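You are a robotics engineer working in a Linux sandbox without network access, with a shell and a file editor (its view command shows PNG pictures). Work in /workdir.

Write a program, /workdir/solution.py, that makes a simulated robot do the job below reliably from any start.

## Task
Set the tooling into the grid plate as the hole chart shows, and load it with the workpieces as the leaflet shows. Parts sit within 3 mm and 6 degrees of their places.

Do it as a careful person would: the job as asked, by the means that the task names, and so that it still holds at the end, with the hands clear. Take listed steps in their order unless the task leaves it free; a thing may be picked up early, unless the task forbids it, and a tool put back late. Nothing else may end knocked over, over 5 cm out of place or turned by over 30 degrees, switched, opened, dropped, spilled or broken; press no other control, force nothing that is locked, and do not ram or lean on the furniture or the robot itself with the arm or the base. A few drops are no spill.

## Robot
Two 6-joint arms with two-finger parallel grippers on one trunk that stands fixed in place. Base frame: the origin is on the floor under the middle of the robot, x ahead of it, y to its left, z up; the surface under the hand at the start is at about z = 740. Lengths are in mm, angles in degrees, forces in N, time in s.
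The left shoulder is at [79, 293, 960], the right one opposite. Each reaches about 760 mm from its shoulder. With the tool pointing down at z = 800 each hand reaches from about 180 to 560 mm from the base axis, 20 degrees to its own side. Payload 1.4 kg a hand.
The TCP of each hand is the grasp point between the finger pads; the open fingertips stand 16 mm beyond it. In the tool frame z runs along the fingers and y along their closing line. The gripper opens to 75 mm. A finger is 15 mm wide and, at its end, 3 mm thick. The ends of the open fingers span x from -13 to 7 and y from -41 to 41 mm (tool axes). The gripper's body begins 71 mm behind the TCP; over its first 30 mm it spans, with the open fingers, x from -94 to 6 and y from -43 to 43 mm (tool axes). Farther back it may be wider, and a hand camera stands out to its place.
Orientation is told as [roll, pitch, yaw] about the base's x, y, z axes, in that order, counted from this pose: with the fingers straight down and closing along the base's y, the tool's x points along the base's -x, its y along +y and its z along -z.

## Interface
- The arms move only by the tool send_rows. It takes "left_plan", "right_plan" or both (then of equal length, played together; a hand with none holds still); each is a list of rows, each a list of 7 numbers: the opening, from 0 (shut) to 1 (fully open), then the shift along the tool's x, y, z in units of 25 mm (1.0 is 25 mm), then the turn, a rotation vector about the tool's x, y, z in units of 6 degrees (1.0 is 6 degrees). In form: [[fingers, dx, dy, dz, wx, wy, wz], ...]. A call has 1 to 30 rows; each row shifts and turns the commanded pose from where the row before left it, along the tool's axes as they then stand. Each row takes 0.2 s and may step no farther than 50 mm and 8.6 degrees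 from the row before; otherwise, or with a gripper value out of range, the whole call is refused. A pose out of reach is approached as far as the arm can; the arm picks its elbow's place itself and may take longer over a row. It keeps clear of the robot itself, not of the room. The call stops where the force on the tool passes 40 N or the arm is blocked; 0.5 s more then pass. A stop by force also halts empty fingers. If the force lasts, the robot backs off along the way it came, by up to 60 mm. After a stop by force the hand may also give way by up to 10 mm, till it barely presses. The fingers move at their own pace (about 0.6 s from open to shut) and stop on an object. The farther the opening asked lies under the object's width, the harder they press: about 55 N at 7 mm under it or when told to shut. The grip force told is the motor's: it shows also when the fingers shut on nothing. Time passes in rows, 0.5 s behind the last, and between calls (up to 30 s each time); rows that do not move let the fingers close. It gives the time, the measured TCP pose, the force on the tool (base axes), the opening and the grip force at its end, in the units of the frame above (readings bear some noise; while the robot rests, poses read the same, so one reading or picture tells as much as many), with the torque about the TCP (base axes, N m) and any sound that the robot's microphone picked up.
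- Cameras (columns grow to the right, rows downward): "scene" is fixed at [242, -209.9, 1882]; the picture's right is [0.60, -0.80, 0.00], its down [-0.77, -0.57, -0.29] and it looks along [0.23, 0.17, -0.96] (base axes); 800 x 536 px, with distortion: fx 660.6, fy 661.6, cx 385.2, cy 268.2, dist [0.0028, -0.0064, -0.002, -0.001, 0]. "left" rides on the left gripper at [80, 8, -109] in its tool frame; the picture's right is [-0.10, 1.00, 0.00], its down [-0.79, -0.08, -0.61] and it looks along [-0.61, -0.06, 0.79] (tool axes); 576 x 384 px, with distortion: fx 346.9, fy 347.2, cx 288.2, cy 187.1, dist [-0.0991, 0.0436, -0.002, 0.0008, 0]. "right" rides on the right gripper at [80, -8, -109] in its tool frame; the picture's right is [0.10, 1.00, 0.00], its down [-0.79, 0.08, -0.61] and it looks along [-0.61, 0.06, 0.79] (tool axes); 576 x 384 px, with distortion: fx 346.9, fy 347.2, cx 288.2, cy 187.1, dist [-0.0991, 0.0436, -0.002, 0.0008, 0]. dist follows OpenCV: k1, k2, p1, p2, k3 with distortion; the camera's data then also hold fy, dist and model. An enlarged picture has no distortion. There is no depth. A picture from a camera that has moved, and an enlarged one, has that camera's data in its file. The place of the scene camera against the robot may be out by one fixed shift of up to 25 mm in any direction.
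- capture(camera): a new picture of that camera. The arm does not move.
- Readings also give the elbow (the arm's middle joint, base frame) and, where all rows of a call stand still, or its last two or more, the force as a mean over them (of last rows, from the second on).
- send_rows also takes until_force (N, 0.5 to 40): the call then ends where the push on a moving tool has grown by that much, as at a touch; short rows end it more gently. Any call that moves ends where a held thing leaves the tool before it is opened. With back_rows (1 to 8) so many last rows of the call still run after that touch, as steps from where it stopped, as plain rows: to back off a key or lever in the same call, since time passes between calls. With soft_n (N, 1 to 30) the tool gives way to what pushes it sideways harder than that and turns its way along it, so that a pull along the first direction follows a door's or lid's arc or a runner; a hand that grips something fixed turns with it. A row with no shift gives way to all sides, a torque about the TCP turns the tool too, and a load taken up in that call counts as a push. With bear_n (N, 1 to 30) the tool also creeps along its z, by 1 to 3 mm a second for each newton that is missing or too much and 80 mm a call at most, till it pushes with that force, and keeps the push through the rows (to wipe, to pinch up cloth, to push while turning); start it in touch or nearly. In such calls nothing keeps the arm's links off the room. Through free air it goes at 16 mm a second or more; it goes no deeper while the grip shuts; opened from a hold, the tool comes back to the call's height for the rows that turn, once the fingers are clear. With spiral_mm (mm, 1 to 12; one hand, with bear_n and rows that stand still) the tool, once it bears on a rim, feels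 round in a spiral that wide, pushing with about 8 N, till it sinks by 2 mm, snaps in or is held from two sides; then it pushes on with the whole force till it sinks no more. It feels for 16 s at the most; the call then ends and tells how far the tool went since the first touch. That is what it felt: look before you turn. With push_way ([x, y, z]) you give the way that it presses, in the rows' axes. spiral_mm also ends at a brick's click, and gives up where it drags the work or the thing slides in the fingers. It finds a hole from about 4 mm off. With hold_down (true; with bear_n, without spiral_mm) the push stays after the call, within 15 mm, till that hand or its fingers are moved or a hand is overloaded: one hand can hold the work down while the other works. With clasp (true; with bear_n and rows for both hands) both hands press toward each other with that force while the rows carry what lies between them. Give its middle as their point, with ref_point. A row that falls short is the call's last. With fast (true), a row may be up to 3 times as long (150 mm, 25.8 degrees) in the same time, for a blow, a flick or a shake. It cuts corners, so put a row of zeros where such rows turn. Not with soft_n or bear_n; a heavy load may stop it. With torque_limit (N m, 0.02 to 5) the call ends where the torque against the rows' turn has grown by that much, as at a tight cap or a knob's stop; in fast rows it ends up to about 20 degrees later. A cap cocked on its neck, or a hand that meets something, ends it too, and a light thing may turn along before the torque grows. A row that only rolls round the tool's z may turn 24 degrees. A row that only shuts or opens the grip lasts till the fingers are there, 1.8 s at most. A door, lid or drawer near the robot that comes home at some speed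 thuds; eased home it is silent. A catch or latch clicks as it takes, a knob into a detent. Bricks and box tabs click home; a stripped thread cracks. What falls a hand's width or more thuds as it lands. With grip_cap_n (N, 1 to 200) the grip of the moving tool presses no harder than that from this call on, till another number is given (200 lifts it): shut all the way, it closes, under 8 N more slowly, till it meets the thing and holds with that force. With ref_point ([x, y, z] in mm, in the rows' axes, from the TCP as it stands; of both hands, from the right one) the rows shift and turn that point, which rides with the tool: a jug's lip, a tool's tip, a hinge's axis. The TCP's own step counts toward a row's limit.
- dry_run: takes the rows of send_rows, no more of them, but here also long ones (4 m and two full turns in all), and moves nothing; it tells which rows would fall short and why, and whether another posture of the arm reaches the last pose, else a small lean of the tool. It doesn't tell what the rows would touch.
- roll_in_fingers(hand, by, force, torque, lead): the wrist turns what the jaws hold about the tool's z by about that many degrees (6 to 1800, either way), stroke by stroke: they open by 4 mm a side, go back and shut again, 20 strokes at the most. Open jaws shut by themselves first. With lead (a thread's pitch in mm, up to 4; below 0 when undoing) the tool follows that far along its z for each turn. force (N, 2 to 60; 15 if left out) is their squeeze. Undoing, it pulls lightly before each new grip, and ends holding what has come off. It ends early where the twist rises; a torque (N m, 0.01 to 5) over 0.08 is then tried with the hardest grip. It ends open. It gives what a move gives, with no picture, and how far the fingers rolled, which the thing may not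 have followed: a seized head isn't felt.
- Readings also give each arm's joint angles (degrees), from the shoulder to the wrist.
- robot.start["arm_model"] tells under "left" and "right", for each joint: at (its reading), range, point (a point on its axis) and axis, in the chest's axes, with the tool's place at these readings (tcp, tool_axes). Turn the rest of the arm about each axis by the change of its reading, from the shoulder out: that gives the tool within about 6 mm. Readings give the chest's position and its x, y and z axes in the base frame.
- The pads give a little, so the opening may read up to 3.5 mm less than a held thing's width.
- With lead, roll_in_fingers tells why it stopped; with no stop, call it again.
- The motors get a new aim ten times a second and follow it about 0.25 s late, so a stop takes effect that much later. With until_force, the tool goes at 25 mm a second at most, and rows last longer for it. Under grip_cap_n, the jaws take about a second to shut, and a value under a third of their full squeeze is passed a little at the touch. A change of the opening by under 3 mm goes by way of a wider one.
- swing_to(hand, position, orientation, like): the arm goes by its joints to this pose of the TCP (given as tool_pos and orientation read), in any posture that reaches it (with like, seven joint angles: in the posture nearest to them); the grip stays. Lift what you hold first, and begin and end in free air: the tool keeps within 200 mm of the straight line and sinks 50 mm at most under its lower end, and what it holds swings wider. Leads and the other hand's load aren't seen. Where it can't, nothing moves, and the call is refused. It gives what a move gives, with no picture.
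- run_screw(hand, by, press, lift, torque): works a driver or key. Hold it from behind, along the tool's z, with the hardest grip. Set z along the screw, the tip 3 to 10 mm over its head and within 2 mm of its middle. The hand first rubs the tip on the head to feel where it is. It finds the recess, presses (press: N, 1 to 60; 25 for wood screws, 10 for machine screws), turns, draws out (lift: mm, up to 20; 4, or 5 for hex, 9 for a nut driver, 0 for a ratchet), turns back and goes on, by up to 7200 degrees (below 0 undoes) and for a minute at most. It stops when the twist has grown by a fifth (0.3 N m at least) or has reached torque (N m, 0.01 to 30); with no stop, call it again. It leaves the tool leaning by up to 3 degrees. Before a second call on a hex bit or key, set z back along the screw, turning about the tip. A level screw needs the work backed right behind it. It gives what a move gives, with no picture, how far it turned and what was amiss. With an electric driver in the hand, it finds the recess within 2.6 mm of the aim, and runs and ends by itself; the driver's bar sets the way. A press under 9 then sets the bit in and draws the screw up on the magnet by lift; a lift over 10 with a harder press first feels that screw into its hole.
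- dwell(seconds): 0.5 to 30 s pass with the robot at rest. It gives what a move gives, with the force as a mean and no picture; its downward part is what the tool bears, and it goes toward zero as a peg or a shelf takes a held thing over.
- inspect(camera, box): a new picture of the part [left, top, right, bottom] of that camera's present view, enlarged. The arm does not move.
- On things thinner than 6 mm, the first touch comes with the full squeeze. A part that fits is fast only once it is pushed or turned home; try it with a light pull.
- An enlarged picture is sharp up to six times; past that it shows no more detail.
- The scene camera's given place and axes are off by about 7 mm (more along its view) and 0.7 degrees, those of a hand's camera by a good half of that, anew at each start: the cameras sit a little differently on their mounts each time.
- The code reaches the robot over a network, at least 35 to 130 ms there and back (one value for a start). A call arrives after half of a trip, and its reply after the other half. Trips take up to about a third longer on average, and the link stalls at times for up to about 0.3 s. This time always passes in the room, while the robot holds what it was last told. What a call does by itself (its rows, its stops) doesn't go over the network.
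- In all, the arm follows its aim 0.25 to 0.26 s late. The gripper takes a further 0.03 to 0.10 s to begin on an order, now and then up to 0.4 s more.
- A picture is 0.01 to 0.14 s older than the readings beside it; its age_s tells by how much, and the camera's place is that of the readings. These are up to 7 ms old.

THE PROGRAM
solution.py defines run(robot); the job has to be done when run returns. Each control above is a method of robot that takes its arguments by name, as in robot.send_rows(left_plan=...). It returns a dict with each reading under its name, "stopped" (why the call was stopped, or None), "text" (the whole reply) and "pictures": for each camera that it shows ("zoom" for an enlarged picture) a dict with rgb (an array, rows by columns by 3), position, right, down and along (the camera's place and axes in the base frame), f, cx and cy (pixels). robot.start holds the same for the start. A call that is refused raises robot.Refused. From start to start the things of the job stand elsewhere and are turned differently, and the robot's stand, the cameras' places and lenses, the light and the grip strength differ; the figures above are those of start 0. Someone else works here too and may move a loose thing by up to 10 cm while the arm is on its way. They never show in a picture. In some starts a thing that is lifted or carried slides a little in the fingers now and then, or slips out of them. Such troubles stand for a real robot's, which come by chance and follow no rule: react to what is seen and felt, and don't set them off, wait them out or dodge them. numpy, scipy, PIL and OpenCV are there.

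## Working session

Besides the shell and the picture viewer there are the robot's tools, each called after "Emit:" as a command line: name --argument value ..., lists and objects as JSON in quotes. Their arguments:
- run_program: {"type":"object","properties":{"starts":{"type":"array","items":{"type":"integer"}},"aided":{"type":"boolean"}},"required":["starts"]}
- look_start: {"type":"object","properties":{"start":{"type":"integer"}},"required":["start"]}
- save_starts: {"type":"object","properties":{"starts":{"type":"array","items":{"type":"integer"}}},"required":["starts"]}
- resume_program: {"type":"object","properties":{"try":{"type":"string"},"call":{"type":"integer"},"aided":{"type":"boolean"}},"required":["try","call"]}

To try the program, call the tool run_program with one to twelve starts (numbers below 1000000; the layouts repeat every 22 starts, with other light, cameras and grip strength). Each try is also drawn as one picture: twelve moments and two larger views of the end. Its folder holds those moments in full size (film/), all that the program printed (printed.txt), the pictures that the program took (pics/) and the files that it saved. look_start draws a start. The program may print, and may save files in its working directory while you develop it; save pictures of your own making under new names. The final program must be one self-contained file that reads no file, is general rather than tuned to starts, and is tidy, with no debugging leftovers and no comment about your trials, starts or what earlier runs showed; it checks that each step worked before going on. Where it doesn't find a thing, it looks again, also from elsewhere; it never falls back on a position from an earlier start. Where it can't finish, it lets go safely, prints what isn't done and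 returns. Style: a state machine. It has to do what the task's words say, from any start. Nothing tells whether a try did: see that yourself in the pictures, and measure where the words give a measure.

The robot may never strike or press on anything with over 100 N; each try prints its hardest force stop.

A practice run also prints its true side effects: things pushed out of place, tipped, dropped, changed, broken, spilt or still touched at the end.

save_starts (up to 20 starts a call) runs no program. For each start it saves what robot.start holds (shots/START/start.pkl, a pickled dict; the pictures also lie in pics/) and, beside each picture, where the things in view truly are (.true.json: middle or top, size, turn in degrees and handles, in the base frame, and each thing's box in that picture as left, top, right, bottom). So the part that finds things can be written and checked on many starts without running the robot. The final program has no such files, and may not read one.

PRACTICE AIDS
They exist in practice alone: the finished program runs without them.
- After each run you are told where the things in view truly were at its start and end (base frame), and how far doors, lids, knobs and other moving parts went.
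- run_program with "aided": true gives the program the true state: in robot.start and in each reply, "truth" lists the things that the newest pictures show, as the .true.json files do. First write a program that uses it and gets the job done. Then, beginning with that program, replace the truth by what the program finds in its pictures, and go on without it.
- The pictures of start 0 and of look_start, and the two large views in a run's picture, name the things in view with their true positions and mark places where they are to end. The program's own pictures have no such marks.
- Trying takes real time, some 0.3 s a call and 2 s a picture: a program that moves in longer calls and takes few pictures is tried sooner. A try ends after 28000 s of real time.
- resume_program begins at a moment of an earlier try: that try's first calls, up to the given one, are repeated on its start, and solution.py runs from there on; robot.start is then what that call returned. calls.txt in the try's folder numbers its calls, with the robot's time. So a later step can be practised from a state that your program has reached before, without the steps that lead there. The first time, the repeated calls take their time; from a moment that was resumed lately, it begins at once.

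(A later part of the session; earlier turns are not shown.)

```bash
cd /workdir && cat src/c_view.py src/d_fit.py src/e_arm.py
```

```text
from b_shapes import *  # dev
# --------------------------------------------------------------------- pictures


def reported_pose(picture):
    axes = np.array([picture["right"], picture["down"], picture["along"]]).T
    return pose(Rotation.from_matrix(axes).as_matrix(), picture["position"])


class View:
    """A picture without distortion, and the pose of the camera that took it."""

    def __init__(self, picture, camera, T):
        self.rgb = np.ascontiguousarray(picture["rgb"], np.uint8)
        self.f, self.middle = picture["f"], np.array([picture["cx"], picture["cy"]])
        self.size = np.array(self.rgb.shape[1::-1])
        self.camera, self.T = camera, T
        self.doubt, self.own_hand, self.levels = 1.0, [], [self.rgb]

    @property
    def eye(self):
        return self.T[:3, 3]

    def depth(self, points):
        return (points - self.eye) @ self.T[:3, 2]

    def project(self, points):
        local = (points - self.eye) @ self.T[:3, :3]
        return self.middle + self.f * local[..., :2] / np.maximum(local[..., 2:], 1.0)

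    def contains(self, pixels, border=2):
        return ((pixels >= border) & (pixels <= self.size - 1 - border)).all(-1)

    def rays(self, pixels):
        flat = (pixels - self.middle) / self.f
        return flat @ self.T[:3, :2].T + self.T[:3, 2]

    def at_height(self, pixels, z):
        rays = self.rays(pixels)
        return self.eye + rays * (z - self.eye[2]) / np.minimum(rays[..., 2:], -1e-3)

    def sample(self, pixels, blur=1.0):
        """Colours at a two-dimensional array of pixels, smoothed over about blur pixels."""
        level = int(np.clip(np.log2(blur) + 0.3, 0, 4))
        while len(self.levels) <= level:
            self.levels.append(cv2.pyrDown(self.levels[-1]))
        return cv2.remap(self.levels[level], (pixels / 2 ** level).astype(np.float32), None,
                         cv2.INTER_LINEAR, borderMode=cv2.BORDER_REPLICATE).astype(np.float32)


def dark_spots(view):
    """Middles (pixels) of the dark round spots that have the size of the plate's holes."""
    grey = cv2.GaussianBlur(view.rgb.astype(np.float32).mean(2), (0, 0), 0.7)
    light = grey / (1 + cv2.morphologyEx(grey, cv2.MORPH_CLOSE, np.ones((41, 41), np.uint8)))
    count, labels, boxes, _ = cv2.connectedComponentsWithStats((light < 0.66).astype(np.uint8))
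    spots = []
    for label, (x, y, w, h, area) in enumerate(boxes):
        if area < 6 or max(w, h) > 45 or not view.contains(np.array([[x, y], [x + w, y + h]])).all():
            continue
        window = np.s_[y - 2:y + h + 2, x - 2:x + w + 2]
        near = cv2.dilate((labels[window] == label).astype(np.uint8), np.ones((3, 3), np.uint8))
        m = cv2.moments(np.clip((0.82 - light[window]) / 0.25, 0, 1) * near)
        spread = np.array([[m["mu20"], m["mu11"]], [m["mu11"], m["mu02"]]]) / m["m00"]
        middle = np.array([m["m10"], m["m01"]]) / m["m00"] + [x - 2, y - 2]
        flat = view.at_height(middle + [[0, 0], [1, 0], [0, 1]], PLATE_TOP)[:, :2]
        scale = (flat[1:] - flat[0]).T
        across = 4 * np.sqrt(np.abs(np.linalg.eigvalsh(scale @ spread @ scale.T)))
        filled = m["m00"] / (4 * np.pi * np.sqrt(abs(np.linalg.det(spread))) + 1e-9)
        if filled > 0.88 and across[0] > 5.5 and across[1] < 13:
            spots.append(middle)
    return np.array(spots).reshape(-1, 2)


def largest_lattice(points):
    """The largest square lattice of the plate's pitch among points: {cell: index}."""
    tree, best = cKDTree(points), {}
    around = np.array(list(itertools.product((-1, 0, 1), repeat=2)))
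    for seed, point in enumerate(points):
        step = points[tree.query(point, 2)[1][-1] % len(points)] - point
        if seed in best.values() or not 0.75 < norm(step) / PITCH < 1.2:
            continue
        axes = rz((heading(step) + 45) % 90 - 45)[:2, :2] * PITCH
        gaps, nearest = tree.query(point + around @ axes.T)
        cells = {tuple(c): i for c, gap, i in zip(around, gaps, nearest) if gap < 8}
        for _ in range(9):
            if len(cells) < 7:
                break
            H = cv2.findHomography(np.array(list(cells), float), points[list(cells.values())])[0]
            if H is None:
                break
            wider = np.unique((np.array(list(cells))[:, None] + around).reshape(-1, 2), axis=0)
            gaps, nearest = tree.query(cv2.perspectiveTransform(wider[None].astype(float), H)[0])
            cells = {tuple(c): i for c, gap, i in zip(wider, gaps, nearest) if gap < 1.6}
        best = max(best, cells, key=len)
    return best


def pixel_motion(view, points, about):
    """How points move in the picture per unit of their twist about a given point."""
    local = (points - view.eye) @ view.T[:3, :3]
    shift = view.T[:3, :2].T - local[:, :2, None] / local[:, 2, None, None] * view.T[:3, 2]
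    shift = shift * view.f / local[:, 2, None, None]
    return np.concatenate([shift, np.radians(np.cross((points - about)[:, None], shift))], -1)


def locate_by_lattice(view, trusted):
    """Camera pose and its covariance from the plate's holes, or None.

    Which hole is which follows from the lattice's extent or, if the view's pose is
    trusted, from that pose.
    """
    spots = dark_spots(view)
    flat = view.at_height(spots, PLATE_TOP)[:, :2]
    cells = largest_lattice(flat) if len(spots) >= 20 else {}
    if len(cells) < 20:
        return None
    index, used = np.array(list(cells)), list(cells.values())
    if (np.ptp(index, axis=0) == [6, 8]).all():
        index = index - index.min(0) - [3, 4]
    else:
        offset = (flat[used] / PITCH - index).mean(0)
        index = index + np.round(offset)
        if not trusted or abs(offset - np.round(offset)).max() > 0.3 or (abs(index) > [3, 4]).any():
            return None
    holes = np.column_stack([index * PITCH, np.full(len(index), PLATE_TOP)])
    M = cv2.estimateAffinePartial2D(flat[used], index * PITCH, method=cv2.LMEDS)[0]
    view.T = pose(rz(heading(M[:, 0])), [*M[:, 2], 0]) @ view.T
    upward = view.T[2, :3]
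    for round_ in range(10):
        miss = spots[used] - view.project(holes)
        trust = 1 / (1 + (round_ > 4) * (norm(miss) / 0.3) ** 2)
        J = -(pixel_motion(view, holes, view.eye) * trust[:, None, None]).reshape(-1, 6)
        view.T = nudged(view.T, np.linalg.lstsq(J, (miss * trust[:, None]).ravel(), rcond=None)[0])
    if np.median(norm(miss)) > 0.5 or angle_between(upward, view.T[2, :3]) > 15:
        return None
    return view.T, np.linalg.inv(J.T @ J) * 0.15 ** 2
from c_view import *  # dev
# -------------------------------------------------------------- outline fitting


def hidden_by(bodies, points, eye):
    """Which points are hidden from the eye by any of the (shape, pose) bodies."""
    hidden = np.zeros(len(points), bool)
    sight = unit(points - eye)
    for shape, T in bodies:
        offset = T[:3, 3] - eye
        near = ~hidden & (offset @ offset - (sight @ offset) ** 2 < shape.radius ** 2)
        if near.any():
            hidden[near] = shape.crossings((points[near] - T[:3, 3]) @ T[:3, :3], -offset @ T[:3, :3])[0]
    return hidden


class Edges:
    """The picture's edges on short lines across a shape's expected outline."""

    TAPS = np.arange(-11, 12)

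    def __init__(self, view, shift, shape, T, reach, others):
        inside = view.contains(view.project(apply(T, shape.edges[:, :3])), 3)
        points, outward, bounding = shape.outline(apply(inverse(T), view.eye), wanted=inside)
        points, outward = apply(T, points), outward @ T[:3, :3].T
        seen = ~hidden_by(others + view.own_hand, points, view.eye)
        self.view, self.count = view, seen.sum()
        if self.count < 8:
            return
        points, outward, bounding = points[seen], outward[seen], bounding[seen]
        self.grain = view.depth(T[:3, 3]) / view.f
        self.step = max(reach / 9, 0.7 * self.grain)
        pixels, motion = view.project(points) + shift / self.grain, pixel_motion(view, points, T[:3, 3])
        along = unit((motion[..., :3] @ np.cross(outward, points - view.eye)[..., None])[..., 0])
        self.across = np.column_stack([-along[:, 1], along[:, 0]])
        self.motion = (self.across[:, None] @ motion)[:, 0] * self.grain
        self.pixels = pixels  # dev
        stride = self.step / self.grain
        lines = pixels[:, None] + self.across[:, None] * self.TAPS[:, None] * stride
        colours = [view.sample(lines + along[:, None] * side * stride, stride) for side in (-1, 0, 1)]
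        mean = sum(colours) / 3
        rise = norm(mean[:, 2:] - mean[:, :-2])
        before, peak, after = rise[:, :-2], rise[:, 1:-1], rise[:, 2:]
        strength = np.maximum(peak - 1.2 * norm(colours[2] - colours[0])[:, 2:-2], 0)
        self.weight = ((peak >= before) & (peak > after)) * strength ** 2 / (strength ** 2 + 7.0 ** 2)
        self.weight *= 0.4 + 0.6 * peak / (peak.max(1, keepdims=True) + 1e-3)
        between = np.clip((after - before) / np.maximum(4 * peak - 2 * (before + after), 1e-3), -0.5, 0.5)
        self.offset = (self.TAPS[2:-2] + between) * self.step

    def pull(self, expected, width):
        """For each line: how far its likely edge is from expected (mm), and how sure that is."""
        miss = self.offset - expected[:, None]
        odds = self.weight * np.exp(-0.5 * (miss / (width * self.step)) ** 2)
        total = odds.sum(1)
        return (odds * miss).sum(1) / (total + 1e-9), total / (total + 0.15)


class Fit:
    """A shape's pose, refined until its outline lies on the edges of the views.

    The pose is drawn toward the guess as the covariance spread of its twist allows.
    """

    def __init__(self, shape, guess, spread, views, others=(), reaches=(5, 2.5, 1.2)):
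        self.shape, self.T, self.spread, self.support = shape, guess, spread, 0.0
        self.shifts = {view: np.zeros(2) for view in views}
        for reach in reaches:
            edges = [Edges(view, self.shifts[view], shape, self.T, reach, list(others)) for view in views]
            self.edges = [e for e in edges if e.count >= 8]
            if not self.edges:
                return
            self.refine(guess, np.linalg.inv(spread))

    def refine(self, guess, stiffness):
        size = 6 + 2 * len(self.edges)
        prior = np.diag(np.repeat([0.0] * 3 + [e.view.doubt ** -2 for e in self.edges], 2))
        prior[:6, :6] = stiffness
        wanted = np.concatenate([difference(guess, self.T)] + [-self.shifts[e.view] for e in self.edges])
        x = np.zeros(size)
        slopes = [np.zeros((e.count, size)) for e in self.edges]
        for k, (J, e) in enumerate(zip(slopes, self.edges)):
            J[:, :6], J[:, 6 + 2 * k:8 + 2 * k] = e.motion, e.across
        for width in (5, 4, 3, 2.2, 1.6, 1.2, 1.2):
            H, g, sure = prior.copy(), prior @ (wanted - x), []
            for J, e in zip(slopes, self.edges):
                miss, e.sure = e.pull(J @ x, width)
                weight = e.sure / (width * e.step * 1.2) ** 2
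                H += (J.T * weight) @ J
                g += (J.T * weight) @ miss
                sure.append(e.sure)
            x += np.linalg.solve(H, g)
        self.T, self.spread = nudged(self.T, x[:6]), np.linalg.inv(H)[:6, :6]
        self.support = np.concatenate(sure).mean()
        for e, shift in zip(self.edges, x[6:].reshape(-1, 2)):
            self.shifts[e.view] += shift


def spread_of(*sizes):
    return np.diag(np.square(np.array(sizes, float)))
from c_view import *  # dev
# ------------------------------------------------------------------------- arms

FULL_OPENING, TABLE_HEIGHT = 75.0, 740.0


class Stopped(Exception):
    """A move ended before its last row."""


class Arm:
    """One arm: its readings, its commanded pose and its moves through joint space."""

    FRICTION = np.array([0.3, 1.1, -0.8, 0.7, 0.65, 0.6])

    def __init__(self, rig, side):
        self.rig, self.side = rig, side
        self.sign = 1 if side == "left" else -1
        start = rig.robot.start
        self.origin = np.array(start["chest position"]) + [*start["arm_model"][side]["point"][0][:2], 0]
        self.q, self.slack, self.grip = None, np.zeros(6), FULL_OPENING
        self.read(start)
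        self.aim = self.reading
        mount = inverse(shifted(self.reading, self.origin)) @ reported_pose(start["pictures"][side])
        self.model = Calibration(pose(p=self.origin - TABLE_HEIGHT * EZ), mount)
        self.parked = np.array([80.0 * self.sign, 0, 20, -20, 0, 0])

    def read(self, reply):
        """Take over the readings; joint angles and tool pose refine each other."""
        def value(name):
            return np.array(reply[f"{self.side}_{name}"], float)

        R = Rotation.from_euler("xyz", value("orientation"), degrees=True).as_matrix()
        q = np.delete(value("joint angles"), 2) - [0, 0, 90, 90, 90, 0]
        self.update(pose(R @ DOWN, value("tool_pos")), q * [-self.sign, 1, 1, 1, self.sign, self.sign], 1.0)
        self.opening, self.force = float(value("opening")), value("ft_force")

    def update(self, tool, q, trust):
        self.reading = shifted(tool, -self.origin)
        weight = np.repeat([0.4, 1, trust], [3, 3, 6])
        miss = np.concatenate([difference(self.reading, forward(q)), np.zeros(6)])
        q = q + np.linalg.lstsq(np.vstack([jacobian(q), np.eye(6)]) * weight[:, None], miss * weight,
                                rcond=None)[0]
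        if self.q is not None:
            self.slack = np.clip(self.slack + self.q - q, -Calibration.PLAY, Calibration.PLAY)
        self.q = q

    @property
    def tool(self):
        return self.model.tool(self.q + self.slack)

    @property
    def commanded(self):
        return backward(self.aim)

    def play(self, postures, **options):
        """Command one posture after the other, a row each."""
        rows = []
        for T in forward(np.array(postures)):
            step = inverse(self.aim) @ T
            shift, twist = step[:3, 3].round(1), turn_vector(step[:3, :3]).round(2)
            self.aim = self.aim @ pose(turn(twist), shift)
            rows.append([float(x) for x in (self.grip / FULL_OPENING, *shift / 25, *twist / 6)])
        for first in range(0, len(rows), 30):
            reply = self.rig.call("send_rows", **{f"{self.side}_plan": rows[first:first + 30]}, **options)
            if reply["stopped"] or "out of reach" in reply["text"]:
                self.aim = self.reading
                raise Stopped(reply["stopped"] or "out of reach")

    def steps(self, waypoints, speed=40.0):
        """Postures for rows that pass through the waypoints at speed mm a row."""
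        postures = [self.commanded]
        for q in waypoints:
            line = np.linspace(postures[-1], q, 13)
            T = forward(line)
            move = difference(T[1:], T[:-1]) * 12
            count = max(norm(move[:, :3]).max() / speed, norm(move[:, 3:]).max() / min(8, speed / 2), 1)
            postures += list(np.linspace(postures[-1], q, int(np.ceil(count)) + 1)[1:])
        return postures[1:]

    def move(self, *waypoints, speed=40.0):
        self.play(self.steps(waypoints, speed) + [waypoints[-1]])

    def anchor(self):
        """Set the commanded pose absolutely, which ends the drift of relative rows."""
        angles = Rotation.from_matrix(self.aim[:3, :3] @ DOWN).as_euler("xyz", degrees=True).round(1)
        position = (self.aim[:3, 3] + self.origin).round(1)
        try:
            self.rig.call("swing_to", hand=self.side, position=position.tolist(), orientation=angles.tolist())
        except self.rig.robot.Refused:
            return
        self.aim = pose(Rotation.from_euler("xyz", angles, degrees=True).as_matrix() @ DOWN,
                        position - self.origin)

    def set_grip(self, opening, **options):
        self.grip = float(np.clip(opening, 0, FULL_OPENING))
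        self.play([self.commanded], **options)


class Rig:
    """The robot's two arms and three cameras."""

    def __init__(self, robot):
        self.robot = robot
        self.arms = {side: Arm(self, side) for side in ("left", "right")}
        self.scene_camera = shifted(reported_pose(robot.start["pictures"]["scene"]), -TABLE_HEIGHT * EZ)

    def call(self, control, **arguments):
        reply = getattr(self.robot, control)(**arguments)
        for arm in self.arms.values():
            arm.read(reply)
        return reply

    def other(self, arm):
        return self.arms["right" if arm.side == "left" else "left"]

    def move_frame(self, T):
        self.scene_camera = T @ self.scene_camera
        for arm in self.arms.values():
            arm.model = Calibration(T @ arm.model.base, arm.model.mount)

    def camera_pose(self, camera):
        arm = self.arms.get(camera)
        return arm.tool @ arm.model.mount if arm else self.scene_camera

    def look(self, camera, points=None, margin=0.0):
        """A picture of the whole view, or one enlarged to the points with a margin (mm)."""
        whole = View(self.robot.start["pictures"][camera], camera, self.camera_pose(camera))
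        middle, half = whole.size / 2, whole.size / 2
        if points is not None:
            points = np.reshape(points, (-1, 3))
            pad = (margin * whole.f / np.maximum(whole.depth(points), 30))[:, None]
            low, high = (whole.project(points) - pad).min(0), (whole.project(points) + pad).max(0)
            half = half * np.clip(((high - low) / whole.size).max(), 1 / 6, 1)
            flat = ((low + high) / 2 - whole.middle) / whole.f
            bulge = self.robot.start["pictures"][camera]["dist"][0] * min(flat @ flat, 0.7)
            middle = np.clip(whole.middle + flat * whole.f * (1 + bulge), half, whole.size - half)
        return self.inspect(camera, np.ravel([middle - half, middle + half] / whole.size))

    def inspect(self, camera, shares):
        """An enlarged picture of a box that is given in shares of the whole view."""
        size = self.robot.start["pictures"][camera]["rgb"].shape[1::-1]
        box = np.round(np.multiply(shares, 2 * size)).astype(int).tolist()
        picture = self.robot.inspect(camera=camera, box=box)["pictures"]["zoom"]
        arm = self.arms.get(camera)
        if arm:
            arm.update(reported_pose(picture) @ inverse(arm.model.given_mount), arm.q, 0.1)
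        view = View(picture, camera, self.camera_pose(camera))
        view.own_hand = fingers_at(arm.tool, arm.opening + 0.6) if arm else []
        REC.note(view=view.T, tag=REC.tag, tool=arm and arm.tool, op=arm and arm.opening)  # dev
        return view


def looking_at(arm, target, azimuth, elevation, distance, lift=12.0, roll=0.0):
    """Tool poses whose camera sees target, lift degrees off its axis, away from the fingers."""
    R = rz(azimuth) @ ry(elevation)
    axes = R @ rx(roll) @ ry(-np.asarray(lift)) @ np.array([[0, 0, 1], [1, 0, 0], [0, 1, 0.0]])
    return pose(axes, target - R[..., 0] * np.asarray(distance)[..., None]) @ inverse(arm.model.mount)
```

```bash
cd /workdir && cat src/f_space.py src/g_plan.py
```

```text
from d_fit import *  # dev
from e_arm import *  # dev
# ------------------------------------------------------------------- free space


def hand_balls():
    """Balls that fill a hand, as rows of x, y, z, radius and the finger's side (or 0)."""
    balls, levels = [], [-54, -30, -11, 16]
    for z in (14.6, 11, 7, 2, -4, -11, -19, -28, -38, -50):
        radius, back = np.interp(z, levels, [12.5, 7.5, 3.8, 1.4]), np.interp(z, levels, [-94, -48, -29.5, -5])
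        count = 1 + int(np.ceil((6.8 - back - 2 * radius) / (5 + radius)))
        balls += [[x, side * radius, z, radius, side] for side in (-1, 1)
                  for x in np.linspace(back + 1.2 * radius, 6.8 - radius, count)]
    balls += [[x, y, -77, 15, 0] for x in (-82, -57, -31, -6) for y in (-30, 0, 30)]
    balls += [[-44, 0, z, 32, 0] for z in (-105, -140, -172)]
    balls += [[x, 0, -122, 9, 0] for x in (5, 25, 45, 65)]
    balls = np.array(balls + [[-85, 0, -95, 16, 0], [87, -8, -118, 19, 0], [87, 8, -118, 19, 0]], float)
    balls[:, 3] += 0.03 * norm(balls[:, :3] - 14 * EZ)
    return balls


HAND_BALLS = hand_balls()


def placed_balls(T, points, radius):
    points = apply(T, points)
    return np.concatenate([points, np.broadcast_to(radius, points.shape[:-1])[..., None]], -1)


def hand_at(tool, opening):
    return placed_balls(tool, HAND_BALLS[:, :3] + HAND_BALLS[:, 4:] * opening / 2 * EY, HAND_BALLS[:, 3])


def links_at(arm, q):
    """Balls around the arm's links, from the wrist to the shoulder."""
    _, p, axes = chain(q + arm.model.zeros)
    shoulder, elbow, wrist, hand = (p[..., k, :] for k in range(1, 5))
    points = [hand + 62 * axes[..., 4, :], wrist + 35 * axes[..., 4, :], *np.linspace(wrist, elbow, 6),
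              *np.linspace(elbow, shoulder, 6)[1:-1]]
    return placed_balls(arm.model.base, np.stack(points, -2), np.repeat([46, 55], [4, 8]))


def gaps_to(bodies, balls, cap):
    """Each ball's distance, up to cap, from the table and from the (shape, pose) bodies."""
    flat = np.ascontiguousarray(balls.reshape(-1, 4).T, np.float32)
    low, high = flat[:3] - flat[3], flat[:2] + flat[3]
    gaps = np.minimum(low[2], cap)
    for shape, T in bodies:
        corners = apply(T, shape.corners)
        first, last = (corners.min(0) - cap).tolist(), (corners.max(0) + cap).tolist()
        near = np.flatnonzero((low[2] < last[2]) & (low[0] < last[0]) & (low[1] < last[1])
                              & (high[0] > first[0]) & (high[1] > first[1]))
        if len(near):
            local = (flat[:3, near].T - T[:3, 3]) @ T[:3, :3]
            gaps[near] = np.minimum(gaps[near], shape.distances(local).min(1) - flat[3, near])
    return gaps.reshape(balls.shape[:-1])


def gap_between(balls, others):
    """The least distance between two sets of balls."""
    a, b = balls[..., :3], np.swapaxes(others[..., :3], -1, -2)
    squares = (a * a).sum(-1, keepdims=True) - 2 * a @ b + (b * b).sum(-2, keepdims=True)
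    return (np.sqrt(abs(squares)) - balls[..., 3:] - others[..., None, :, 3]).min((-1, -2))


def clearance(arm, q, opening, bodies, cap=25.0, load=None, other=None):
    """The room around an arm in postures q; load is a held (shape, pose in the hand)."""
    tool, links = arm.model.tool(q), links_at(arm, q)
    hand = hand_at(tool, opening)
    balls = [hand, links]
    if load is not None:
        points = load[0].edges[::len(load[0].edges) // 60, :3]
        balls.append(placed_balls(tool @ load[1], points, 1.0))
    balls = np.concatenate(balls, -2)
    room = gaps_to(bodies, balls, cap).min(-1)
    room = np.where(gap_between(hand[..., -3:, :], links) > 0, room, -1.0)
    if other is not None:
        obstacle = np.vstack([hand_at(other.tool, other.opening)[::-2], links_at(other, other.q)])
        room = np.minimum(room, gap_between(balls, obstacle) - 12)
    return room


def route(arm, goal, bodies, load=None):
    """Waypoints that take the arm to the posture goal clear of everything, or None."""
    start = arm.commanded
    ends = arm.model.tool(np.array([start, goal]))

    def room(q):
        return clearance(arm, q, arm.opening, bodies, load=load, other=arm.rig.other(arm))

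    def shortfall(a, b):
        line = np.linspace(a, b, int(3 + (abs(b - a) * [2, 2, 2, 1, 1, 1]).max() / 3))
        marks = HAND_BALLS[[0, -1], :3]
        gone = norm(apply(arm.model.tool(line), marks)[:, None] - apply(ends, marks)).min(-1)
        return (np.minimum((at_ends + 0.12 * gone).min(1), 20) - room(line)).max()

    def vias(q, T):
        above = arm.model.angles(shifted(T, np.outer([45, 100], EZ)))
        lifted = q - np.outer([0, 7, 16, 30], [0, 1, 0, 0, 0, 0])
        folded = [[q[0], *arm.parked[1:4], *q[4:] * share] for share in (1, 0)]
        options = np.vstack([lifted, above, folded, [q[0], 0, -10, -40, 0, 0]])
        return [via for via in options if (via == q).all() or joint_room(via) > -1]

    def length(*postures):
        return sum((abs(b - a) * [1.5, 1.5, 1.2, 1, 1, 0.8]).max() for a, b in itertools.pairwise(postures))

    at_ends = np.minimum(room(np.array([start, goal])), 10) - 1.5
    first = [(via, shortfall(start, via)) for via in vias(start, ends[0])]
    last = [(via, shortfall(via, goal)) for via in vias(goal, ends[1])]
    for tolerance in (0, 7):
        pairs = [(a, b) for a, short_a in first for b, short_b in last if max(short_a, short_b) <= tolerance]
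        for a, b in sorted(pairs, key=lambda pair: length(start, *pair, goal)):
            if shortfall(a, b) <= tolerance:
                return [q for before, q in itertools.pairwise([start, a, b, goal]) if (q != before).any()] or [goal]
    return None
from f_space import *  # dev
# ------------------------------------------------------------ grasps and plans

# Where on the pads (tool frame) a part may be pinched, and what that costs.
PINCHES = [((-1, 0, 9), 0.0), ((-2.5, 0, 12.5), 1.5), ((3, 0, 12.5), 1.5)]
ROUND = rz(np.arange(0, 360, 15))
HALF_TURNS = rz(np.array([0, 180]))
HOVER = 32.0


def both_ways_up(symmetries):
    return np.concatenate([symmetries, rx(180) @ symmetries])


class Kind:
    """A kind of part: its shape, its symmetries, how it can rest and how it can be held.

    Holds are (place, closing axis, width, cost) in the coordinates that the shape was given in.
    """

    def __init__(self, name, shape, symmetries, holds, rests, pinches=PINCHES):
        self.name, self.shape, self.symmetries, self.rests = name, shape, symmetries, rests
        self.round = len(symmetries) > 4
        grasps = []
        for (place, axis, width, cost), (pinch, extra) in itertools.product(holds, pinches):
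            tools = (pose(turn_onto(EY, axis) @ ry(np.arange(0, 360, 6)), place - shape.middle)
                     @ pose(p=-np.array(pinch)))
            balls = hand_at(tools, width + 10)
            free = (shape.distances(balls[..., :3]).min(-1) > balls[..., 3]).all(-1)
            grasps += [(tool, width, cost + extra) for tool in tools[free]]
        self.grasps, self.widths, self.costs = map(np.array, zip(*grasps))

    def squared(self, T):
        """The same pose with a round part spun about its axis until its y is level."""
        axis = T[:3, 2]
        if not self.round or abs(axis[2]) > 0.995:
            return T
        y = unit(np.cross(EZ, axis))
        return pose(np.column_stack([np.cross(y, axis), y, axis]), T[:3, 3])

    def nearest_twin(self, T, like):
        """Of the poses that look the same as T, the one turned least from like."""
        twins = T[:3, :3] @ self.symmetries
        R = twins[np.argmax(np.sum(twins * like[:3, :3], (1, 2)))]
        return pose(turn_onto(like[:3, 2], R[:, 2]) @ like[:3, :3] if self.round else R, T[:3, 3])


UPRIGHT, LYING = np.eye(3), ry(90)
KINDS = {kind.name: kind for kind in [
    Kind("vee block", VEE, HALF_TURNS,
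         [((0, 0, 20.5), EY, 20, 0), ((-20, 0, 25), EY, 20, 0.8), ((20, 0, 25), EY, 20, 0.8),
          ((0, 0, 25), EX, 66, 1.5)], [UPRIGHT, rx(90)]),
    Kind("stud", STUD, ROUND, [((0, 0, 18.5), EY, 13, 0), ((0, 0, 21.5), EY, 13, 0.3)], [UPRIGHT, LYING]),
    Kind("mandrel", MANDREL, ROUND, [((0, 0, 17), EY, 30, 0), ((0, 0, 29.5), EY, 20, 1)], [UPRIGHT]),
    Kind("knob nest", NEST, HALF_TURNS,
         [((0, y, 19), EX, 38, abs(y) / 20) for y in (0, -20, 20, -40, 40)], [UPRIGHT, LYING]),
    Kind("shaft", SHAFT, both_ways_up(ROUND),
         [((0, 0, 0), EY, 24, 0), ((0, 0, 15), EY, 24, 1), ((0, 0, 48), EY, 16, 4)], [LYING]),
    Kind("nameplate", NAMEPLATE, HALF_TURNS,
         [((0, y, 1.5), EX, 40, abs(y) / 20) for y in (0, -14, 14, -36, 36)], [UPRIGHT],
         PINCHES + [((0.7, 0, 14.8), 3.0)]),
    *[Kind(f"{colour} ring", shape, both_ways_up(ROUND), [((0, 0, 7), EY, 36, 0), ((0, 0, 11), EY, 36, 0.3)],
           [UPRIGHT]) for colour, shape in RINGS.items()],
    *[Kind(f"{colour} knob", shape, ROUND,
           [((0, 0, 10), EY, 24, 0), ((0, 0, 15.5), EY, 24, 0.3), ((0, 0, 10), EZ, 20, 1)], [UPRIGHT, LYING])
      for colour, shape in KNOBS.items()]]}


def open_for(width):
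    return np.minimum(width + 11, FULL_OPENING)


def upward(tool):
    """The steepest way up that keeps to the plane of the fingers."""
    closing = tool[..., :3, 1]
    return unit(EZ - closing * closing[..., 2:])


class Station:
    """A pose of a part, with the cost for each arm of holding it there in each grasp.

    The costs are first reckoned from reach alone; check adds the surroundings.
    """

    def __init__(self, kind, T, arms, cost=0.0):
        self.kind, self.T, self.arms, self.cost, self.checked = kind, kind.squared(T), arms, cost, False
        twins = self.T @ pose(kind.symmetries)
        vertical = np.einsum("si,gij->sgj", twins[:, 2, :3], kind.grasps[:, :3, :3])
        twin, grasp = np.nonzero((vertical[..., 2] < -0.4) & (abs(vertical[..., 1]) < 0.75))
        tools = twins[twin] @ kind.grasps[grasp]
        keep = apply(tools, HAND_BALLS[-1, :3])[:, 2] > HAND_BALLS[-1, 3]
        self.tools, self.grasp = tools[keep], grasp[keep]
        self.options = np.array([self.reach_cost(arm) for arm in arms])
        self.sum_up()

    def reach_cost(self, arm):
        q, above = (arm.model.angles(shifted(self.tools, lift * EZ)) for lift in (0, HOVER))
        room = np.minimum(joint_room(q), joint_room(above) + 2)
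        cost = (np.maximum(-15 - q[:, 2], 0) / 20) ** 2 + np.maximum(8 - room, 0) / 8
        cost += norm(q[:, 4:] / [90, 200]) ** 2 + 8 * self.tools[:, 2, 1] ** 2 + 1 + self.tools[:, 2, 2]
        return np.where(room > 2, cost + self.kind.costs[self.grasp] / 2, np.inf)

    def sum_up(self):
        self.costs = np.full((len(self.arms), len(self.kind.grasps)), np.inf)
        for costs, options in zip(self.costs, self.options):
            np.minimum.at(costs, self.grasp, options)

    def check(self, bodies):
        widths = self.kind.widths[self.grasp]
        for (arm, options), width in itertools.product(zip(self.arms, self.options), set(widths)):
            chosen = np.flatnonzero(np.isfinite(options) & (widths == width))
            if len(chosen):
                tools = self.tools[chosen]
                room = np.minimum(clearance(arm, arm.model.angles(tools), open_for(width), bodies, 4),
                                  gaps_to(bodies, hand_at(tools, width)[:, :60], 4).min(-1))
                options[chosen] += np.where(room > 0, (4 - room) ** 2 / 8, np.inf)
        self.checked = True
        self.sum_up()

    def tool(self, arm, grasp):
        options = np.where(self.grasp == grasp, self.options[self.arms.index(arm)], np.inf)
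        return self.tools[np.argmin(options)]


def cheapest_legs(stations, bodies, most=4):
    """The cheapest way to carry a part from the first station to the last, or None.

    Each leg is (arm, grasp, from station, to station).
    """
    while True:
        costs = np.array([station.costs.ravel() for station in stations])
        stay = np.array([station.cost for station in stations])
        reached, ways = np.where(np.arange(len(stations)) == 0, 0, np.inf), [[]] * len(stations)
        for _ in range(most):
            picking = reached[:, None] + costs
            total = picking.min(0) + costs + stay[:, None]
            holds = total.argmin(1)
            better = total.min(1) < reached
            ways = [ways[source] + [(hold, source, k)] if better[k] else ways[k]
                    for k, (hold, source) in enumerate(zip(holds, picking.argmin(0)[holds]))]
            reached = np.minimum(reached, total.min(1))
        if not ways[-1]:
            return None
        unchecked = {k for _, *ends in ways[-1] for k in ends if not stations[k].checked}
        for k in unchecked:
            stations[k].check(bodies)
        if not unchecked:
            count = len(stations[0].kind.grasps)
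            stations[-1].total = reached[-1]
            return [(stations[0].arms[hold // count], hold % count, stations[a], stations[b])
                    for hold, a, b in ways[-1]]
```

```bash
cd /workdir && cat src/h_cell.py dev/ld.py dev/rec.py dev/build.sh dev/e11.py
```

```text
from g_plan import *  # dev
# ---------------------------------------------------- the table and looking at it

CLUTTER = Shape([("black", slab(3000, 3000, 0, 55))], spacing=500)
TRUNK = Shape([("black", slab(160, 160, 0, 700))], spacing=100)


def standing(shape, x=0.0, y=0.0, yaw=0.0):
    """A body whose own coordinates have their origin on the table at x, y."""
    return shape, pose(rz(yaw), [x, y, 0]) @ pose(p=shape.middle)


class Part:
    """A part of the job, where it was last seen."""

    def __init__(self, kind, T):
        self.kind, self.T, self.failures = kind, T, 0

    @property
    def body(self):
        return self.kind.shape, self.T


class Cell:
    """What is known of the table, and the arms' travel and looks over it."""

    def __init__(self, robot):
        self.rig, self.random = Rig(robot), np.random.default_rng(0)
        self.arms = list(self.rig.arms.values())
        self.fixtures, self.parts = {}, []

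    @property
    def trunk(self):
        left, right = (arm.model.base[:3, 3] * [1, 1, 0] for arm in self.arms)
        return pose(rz(heading(left - right) - 90), (left + right) / 2) @ pose(p=-self.arms[0].origin * EX)

    def things(self, without=None):
        return list(self.fixtures.values()) + [part.body for part in self.parts if part is not without]

    def obstacles(self, without=None):
        robot = [standing(PLATFORM, 40), standing(TRUNK)]
        return self.things(without) + [(shape, self.trunk @ T) for shape, T in robot]

    def go(self, arm, q, without=None, load=None, wary=False):
        """Travel to a posture; a wary arm keeps above anything that might lie about unseen."""
        waypoints = route(arm, q, self.obstacles(without) + wary * [standing(CLUTTER)], load)
        if waypoints is None:
            raise Stopped("there is no free way")
        arm.move(*waypoints, speed=25.0 if load else 40.0)

    def park(self, arm):
        if abs(arm.commanded - arm.parked).max() > 3:
            self.go(arm, arm.parked, wary=True)

    def take_post(self, arm, q):
        """Bring a hand's camera to rest in a posture; tells whether it got there."""
        self.park(self.rig.other(arm))
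        arm.grip = FULL_OPENING
        try:
            self.go(arm, q, wary=True)
        except Stopped as stop:
            print("post", stop, q)  # dev
            arm.anchor()
            return False
        return True

    def posts(self, arm, tools, margin):
        """Of the tool poses, the postures that are within reach and clear, and their indices."""
        q = arm.model.angles(tools)
        chosen = np.flatnonzero((joint_room(q) > 2) & (q[:, 2] > -50) & (abs(q[:, 0]) < 75))
        room = clearance(arm, q[chosen], FULL_OPENING, self.obstacles() + [standing(CLUTTER)], margin)
        return q[chosen[room >= margin]], chosen[room >= margin]

    def views_for_plate(self):
        """Pictures that may show the plate: from the scene camera first, then from the hands."""
        for half, y in itertools.product((200, 140), (0, 150, -150, 280, -280)):
            yield self.rig.look("scene", slab(1.5 * half, 2 * half, 0, PLATE_TOP, at=(550, y)))
        for y, x in itertools.product((120, -120, 300, -300), range(440, 700, 40)):
            arm, target = self.arms[y < 0], np.array([x, y, PLATE_TOP])
            tools = looking_at(arm, target, heading(target - arm.model.base[:3, 3]), np.arange(65, 35, -5), 480)
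            postures = self.posts(arm, tools[tools[:, 0, 3] < 440], 40)[0]
            if len(postures) and self.take_post(arm, postures[0]):
                yield self.rig.look(arm.side)

    def find_plate(self):
        """Move the frame of reference onto the plate."""
        for view in self.views_for_plate():
            given = view.T
            if locate_by_lattice(view, trusted=False):
                middle, yaw = view.project(PLATE_TOP * EZ), heading((given @ inverse(view.T))[:3, 0])
                view.T = given
                self.rig.move_frame(inverse(pose(rz(yaw), view.at_height(middle, PLATE_TOP) * [1, 1, 0])))
                self.fixtures = {"plate": standing(PLATE), "tool tray": standing(TOOL_TRAY, 0, 272),
                                 "work tray": standing(WORK_TRAY, 0, -272),
                                 "chart": standing(CARD, 115, 230), "leaflet": standing(CARD, 115, -230)}
                return True
        return False

    def calibrate(self, arm, wanted=12):
        """Look at the plate from postures that differ as much as possible."""
        azimuth, elevation, distance, lift, roll = grid(range(-110, 111, 10), range(35, 76, 10),
                                                        (200, 260, 320, 400, 480), (5, 14), (-30, 0, 30))
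        visited = []
        while len(arm.model.samples) < wanted and len(visited) < 2 * wanted:
            known = len(arm.model.samples)
            tools = looking_at(arm, PLATE_TOP * EZ, azimuth, elevation, distance, lift, roll)
            if known < 2:
                tools = tools[(distance >= 320) & (lift > 10) & (roll == 0)]
            q = self.posts(arm, tools, 45 if known < 4 else 25)[0]
            novelty = (norm((q[:, None] - visited) * [1.5, 1, 1, 1, 1, 0.7]).min(1) if visited
                       else -norm(q[:, 4:]))
            visited.append(q[np.argmax(novelty)])
            if self.take_post(arm, visited[-1]):
                view = self.rig.look(arm.side, HOLES, 50 if known < 4 else 20)
                measured = locate_by_lattice(view, trusted=known >= 4)
                if measured:
                    arm.model.learn(arm.q + arm.slack, *measured)
        print("calibrated", len(arm.model.samples), len(visited))  # dev
        return len(arm.model.samples) >= wanted * 2 // 3

    def table_points(self, step):
        """Points of the table where a part could lie within reach."""
        x, y = grid(np.arange(-440, 201, step), np.arange(-680, 681, step))
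        points = np.column_stack([x, y, 0 * x])
        reach = np.min([norm(points[:, :2] - arm.model.base[:2, 3]) for arm in self.arms], 0)
        return points[(apply(inverse(self.trunk), points)[:, 0] > 190) & (reach < 760)]

    def survey(self, points):
        """Pictures that show each of the points from several sides."""
        options = []
        for arm in self.arms:
            bearing, reach, height, skew, elevation = grid(range(-70, 71, 14), (170, 260, 350, 440),
                                                           (290, 400), (-45, 0, 45), (55, 68, 81))
            bearing += self.random.uniform(-7, 7)
            eyes = (arm.model.base[:3, 3] * [1, 1, 0] + rz(bearing)[..., 0] * reach[:, None]
                    + height[:, None] * EZ)
            tools = looking_at(arm, eyes, bearing + skew, elevation, 0, 16)
            options += [(arm, q) for q in self.posts(arm, tools, 30)[0]]
        cameras = np.array([arm.model.tool(q) @ arm.model.mount for arm, q in options])
        local, sight = apply(inverse(cameras), points), cameras[:, None, :3, 3] - points
        flat = local[..., :2] / np.maximum(local[..., 2:], 1)
        worth = (abs(flat[..., 0]) < 0.78) & (abs(flat[..., 1] + 0.31) < 0.19) & (unit(sight)[..., 2] > 0.66)
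        worth = worth * np.minimum(420 / norm(sight), 1) ** 2
        need, chosen = np.ones(len(points)), []
        while len(chosen) < 30 and (worth @ need).max() > 0.006 * len(points):
            best = np.argmax(worth @ need)
            chosen.append(options[best])
            need = np.maximum(need * (1 - 0.5 * worth[best]) - 0.1 * worth[best], 0)
            worth *= np.where(worth[best] > 0, np.minimum(angle_between(sight, sight[best]) / 25, 1), 1)
        views = []
        for arm, q in sorted(chosen, key=lambda option: (option[0].sign, option[0].sign * option[1][0])):
            if self.take_post(arm, q):
                views += [self.rig.inspect(arm.side, box) for box in ([0, 0, 0.52, 0.52], [0.48, 0, 1, 0.52])]
        return views
import sys;sys.path.insert(0,'/workdir/dev');sys.path.insert(0,'/workdir/src')
import base,pickle
from c_view import *
def views(run,tags=None):
    L=base.load(run);out=[];last=None
    for e in L:
        if e[1]=='inspect': last=e
        if e[1]=='note' and 'view' in e[2] and (tags is None or e[2].get('tag') in tags):
            v=View(base.pic(run,last),last[2]['camera'],shifted(e[2]['view'],(PLATE_TOP-15)*EZ*('009_' in run)));v.note=e[2];v.n=last[0];out.append(v)
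    return out
def mont(ims,cols,size=None,out='/tmp/m.png',labels=None):
    size=size or ims[0].shape[1::-1]
    ims=[cv2.resize(np.ascontiguousarray(i),size,interpolation=cv2.INTER_AREA) for i in ims]
    for k,i in enumerate(ims): cv2.putText(i,str(labels[k] if labels else k),(2,14),0,.5,(255,255,0),1)
    while len(ims)%cols: ims.append(0*ims[0])
    cv2.imwrite(out,np.vstack([np.hstack(ims[i:i+cols]) for i in range(0,len(ims),cols)])[...,::-1])
def rect(v,o,u,w,ur,wr,sc,tick=5,gam=.7):
    a=np.arange(ur[0],ur[1],1/sc);z=np.arange(wr[1],wr[0],-1/sc)
    P=np.array(o,float)+a[None,:,None]*u+z[:,None,None]*w
    px=v.project(P).astype(np.float32)
    im=cv2.remap(v.rgb,px[...,0],px[...,1],cv2.INTER_CUBIC)
    im=(255*(im/255.)**gam).astype(np.uint8);s=max(1,tick//5)
    for k in range(wr[0]//s*s,wr[1],s):
        y=int(round((wr[1]-k)*sc));cv2.line(im,(0,y),(12 if k%tick==0 else 5,y),(255,0,0),1)
        if k%tick==0: cv2.putText(im,str(k),(14,y+4),0,.4,(255,0,0),1)
    for k in range(ur[0]//s*s,ur[1],s):
        x=int(round((k-ur[0])*sc));cv2.line(im,(x,0),(x,12 if k%tick==0 else 5),(255,0,0),1)
        if k%tick==0: cv2.putText(im,str(k),(x-8,24),0,.4,(255,0,0),1)
    return im
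from d_fit import *
np.set_printoptions(precision=2,suppress=True,linewidth=200)
def shape_of(name):
    w=name.split()
    return {'vee':VEE,'support':STUD,'ring':MANDREL,'knob':NEST,'stepped':SHAFT,'blank':NAMEPLATE}.get(w[0]) or (RINGS if 'ring' in name else KNOBS)[w[0]]
def overlay(v,bodies,sc=1,gam=.7,shift=(0,0),im=None,col=(255,0,255),others=(),flip=True):
    if im is None: im=cv2.resize((255*(v.rgb/255.)**gam).astype(np.uint8),None,fx=sc,fy=sc,interpolation=cv2.INTER_CUBIC)
    for s,T in bodies:
        p,o,b=s.outline(apply(inverse(T),v.eye),1000);P=apply(T,p);h=hidden_by(list(others),P,v.eye)|(v.depth(P)<5)
        for (x,y),bb in zip((v.project(P[~h])+shift+.5)*sc-.5,b[~h]):
            if abs(x)<1e4 and abs(y)<1e4: cv2.circle(im,(int(x*8),int(y*8)),8,col if bb else (255,255,0),-1,cv2.LINE_AA,3)
    return im[::-1,::-1].copy() if flip and v.camera!='scene' else im
def show(f,sc=1):
    return [overlay(e.view,[(f.shape,f.T)],sc,shift=f.shifts[e.view]/e.grain) for e in f.edges]
def views(run,tags=None):
    L=base.load(run);out=[];last=None
    for e in L:
        if e[1]=='inspect': last=e
        if e[1]=='note' and 'view' in e[2] and (tags is None or e[2].get('tag') in tags):
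            v=View(base.pic(run,last),last[2]['camera'],e[2]['view']);v.note=n=e[2];v.n=last[0];out.append(v)
            if n.get('tool') is not None: v.own_hand=fingers_at(n['tool'],n['op']+.6)
    return out
import builtins
class _R:
    tag='';t=0;n=0
    def note(s,**k): pass
builtins.REC=_R()
def cell_of(run,cls=None):
    import h_cell
    L=base.load(run);st=dict(L[0][3])
    class Rb: start=st;Refused=KeyError
    c=(cls or h_cell.Cell)(Rb);m=next(e[2]['m'] for e in L if e[1]=='note' and e[2].get('tag')=='models')
    for a in c.arms: a.model.__dict__.update(m[a.side]);a.q=a.parked.copy();a.aim=a.reading=forward(a.q)
    S=h_cell.standing
    c.fixtures={"plate":S(PLATE),"tool tray":S(TOOL_TRAY,0,272),"work tray":S(WORK_TRAY,0,-272),"chart":S(CARD,115,230),"leaflet":S(CARD,115,-230)}
    c.truth=st.get('truth');c.log=L;return c
import pickle,time,traceback
np.set_printoptions(precision=2,suppress=True,linewidth=200)
class Rec:
    def __init__(s,robot):
        global REC;REC=s;s.tag=''
        s.r=robot;s.start=robot.start;s.Refused=robot.Refused;s.f=open('log.pkl','wb');s.n=0;s.truth=robot.start.get('truth');s.t=0;s.put('start',{},robot.start)
    def put(s,name,kw,r,dt=0):
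        s.truth=r.get('truth',s.truth);s.t=r.get('time_s',s.t);s.last=r
        r=dict(r);r['pictures']={c:{k:v for k,v in p.items() if k!='rgb'} for c,p in r.get('pictures',{}).items()}
        pickle.dump((s.n,name,kw,r,dt),s.f);s.f.flush();s.n+=1
    def note(s,**kw):
        pickle.dump((s.n-1,'note',kw,{},0),s.f);s.f.flush()
    def __getattr__(s,name):
        def f(**kw):
            t=time.time();r=getattr(s.r,name)(**kw);s.put(name,kw,r,time.time()-t);return r
        return f
#!/bin/bash
# usage: [FINAL=1] build.sh file...   (concatenate; '# dev' imports always dropped, other '# dev' lines only if FINAL)
cd /workdir; pat='^from .*  # dev$'; [ -n "$FINAL" ] && pat='  # dev$'
for f in "$@"; do grep -v "$pat" $f; echo; echo; done | head -n -2 > solution.py; python -m py_compile solution.py
def run(robot):
    c=Cell(Rec(robot))
    for a in c.arms: a.move(a.parked)
    print(c.find_plate(),[c.calibrate(a) for a in c.arms],REC.t,time.process_time())
    REC.note(tag='models',m={a.side:dict(a.model.__dict__) for a in c.arms})
    REC.tag='survey';V=c.survey(c.table_points(30));print(len(V),REC.t,time.process_time())
```

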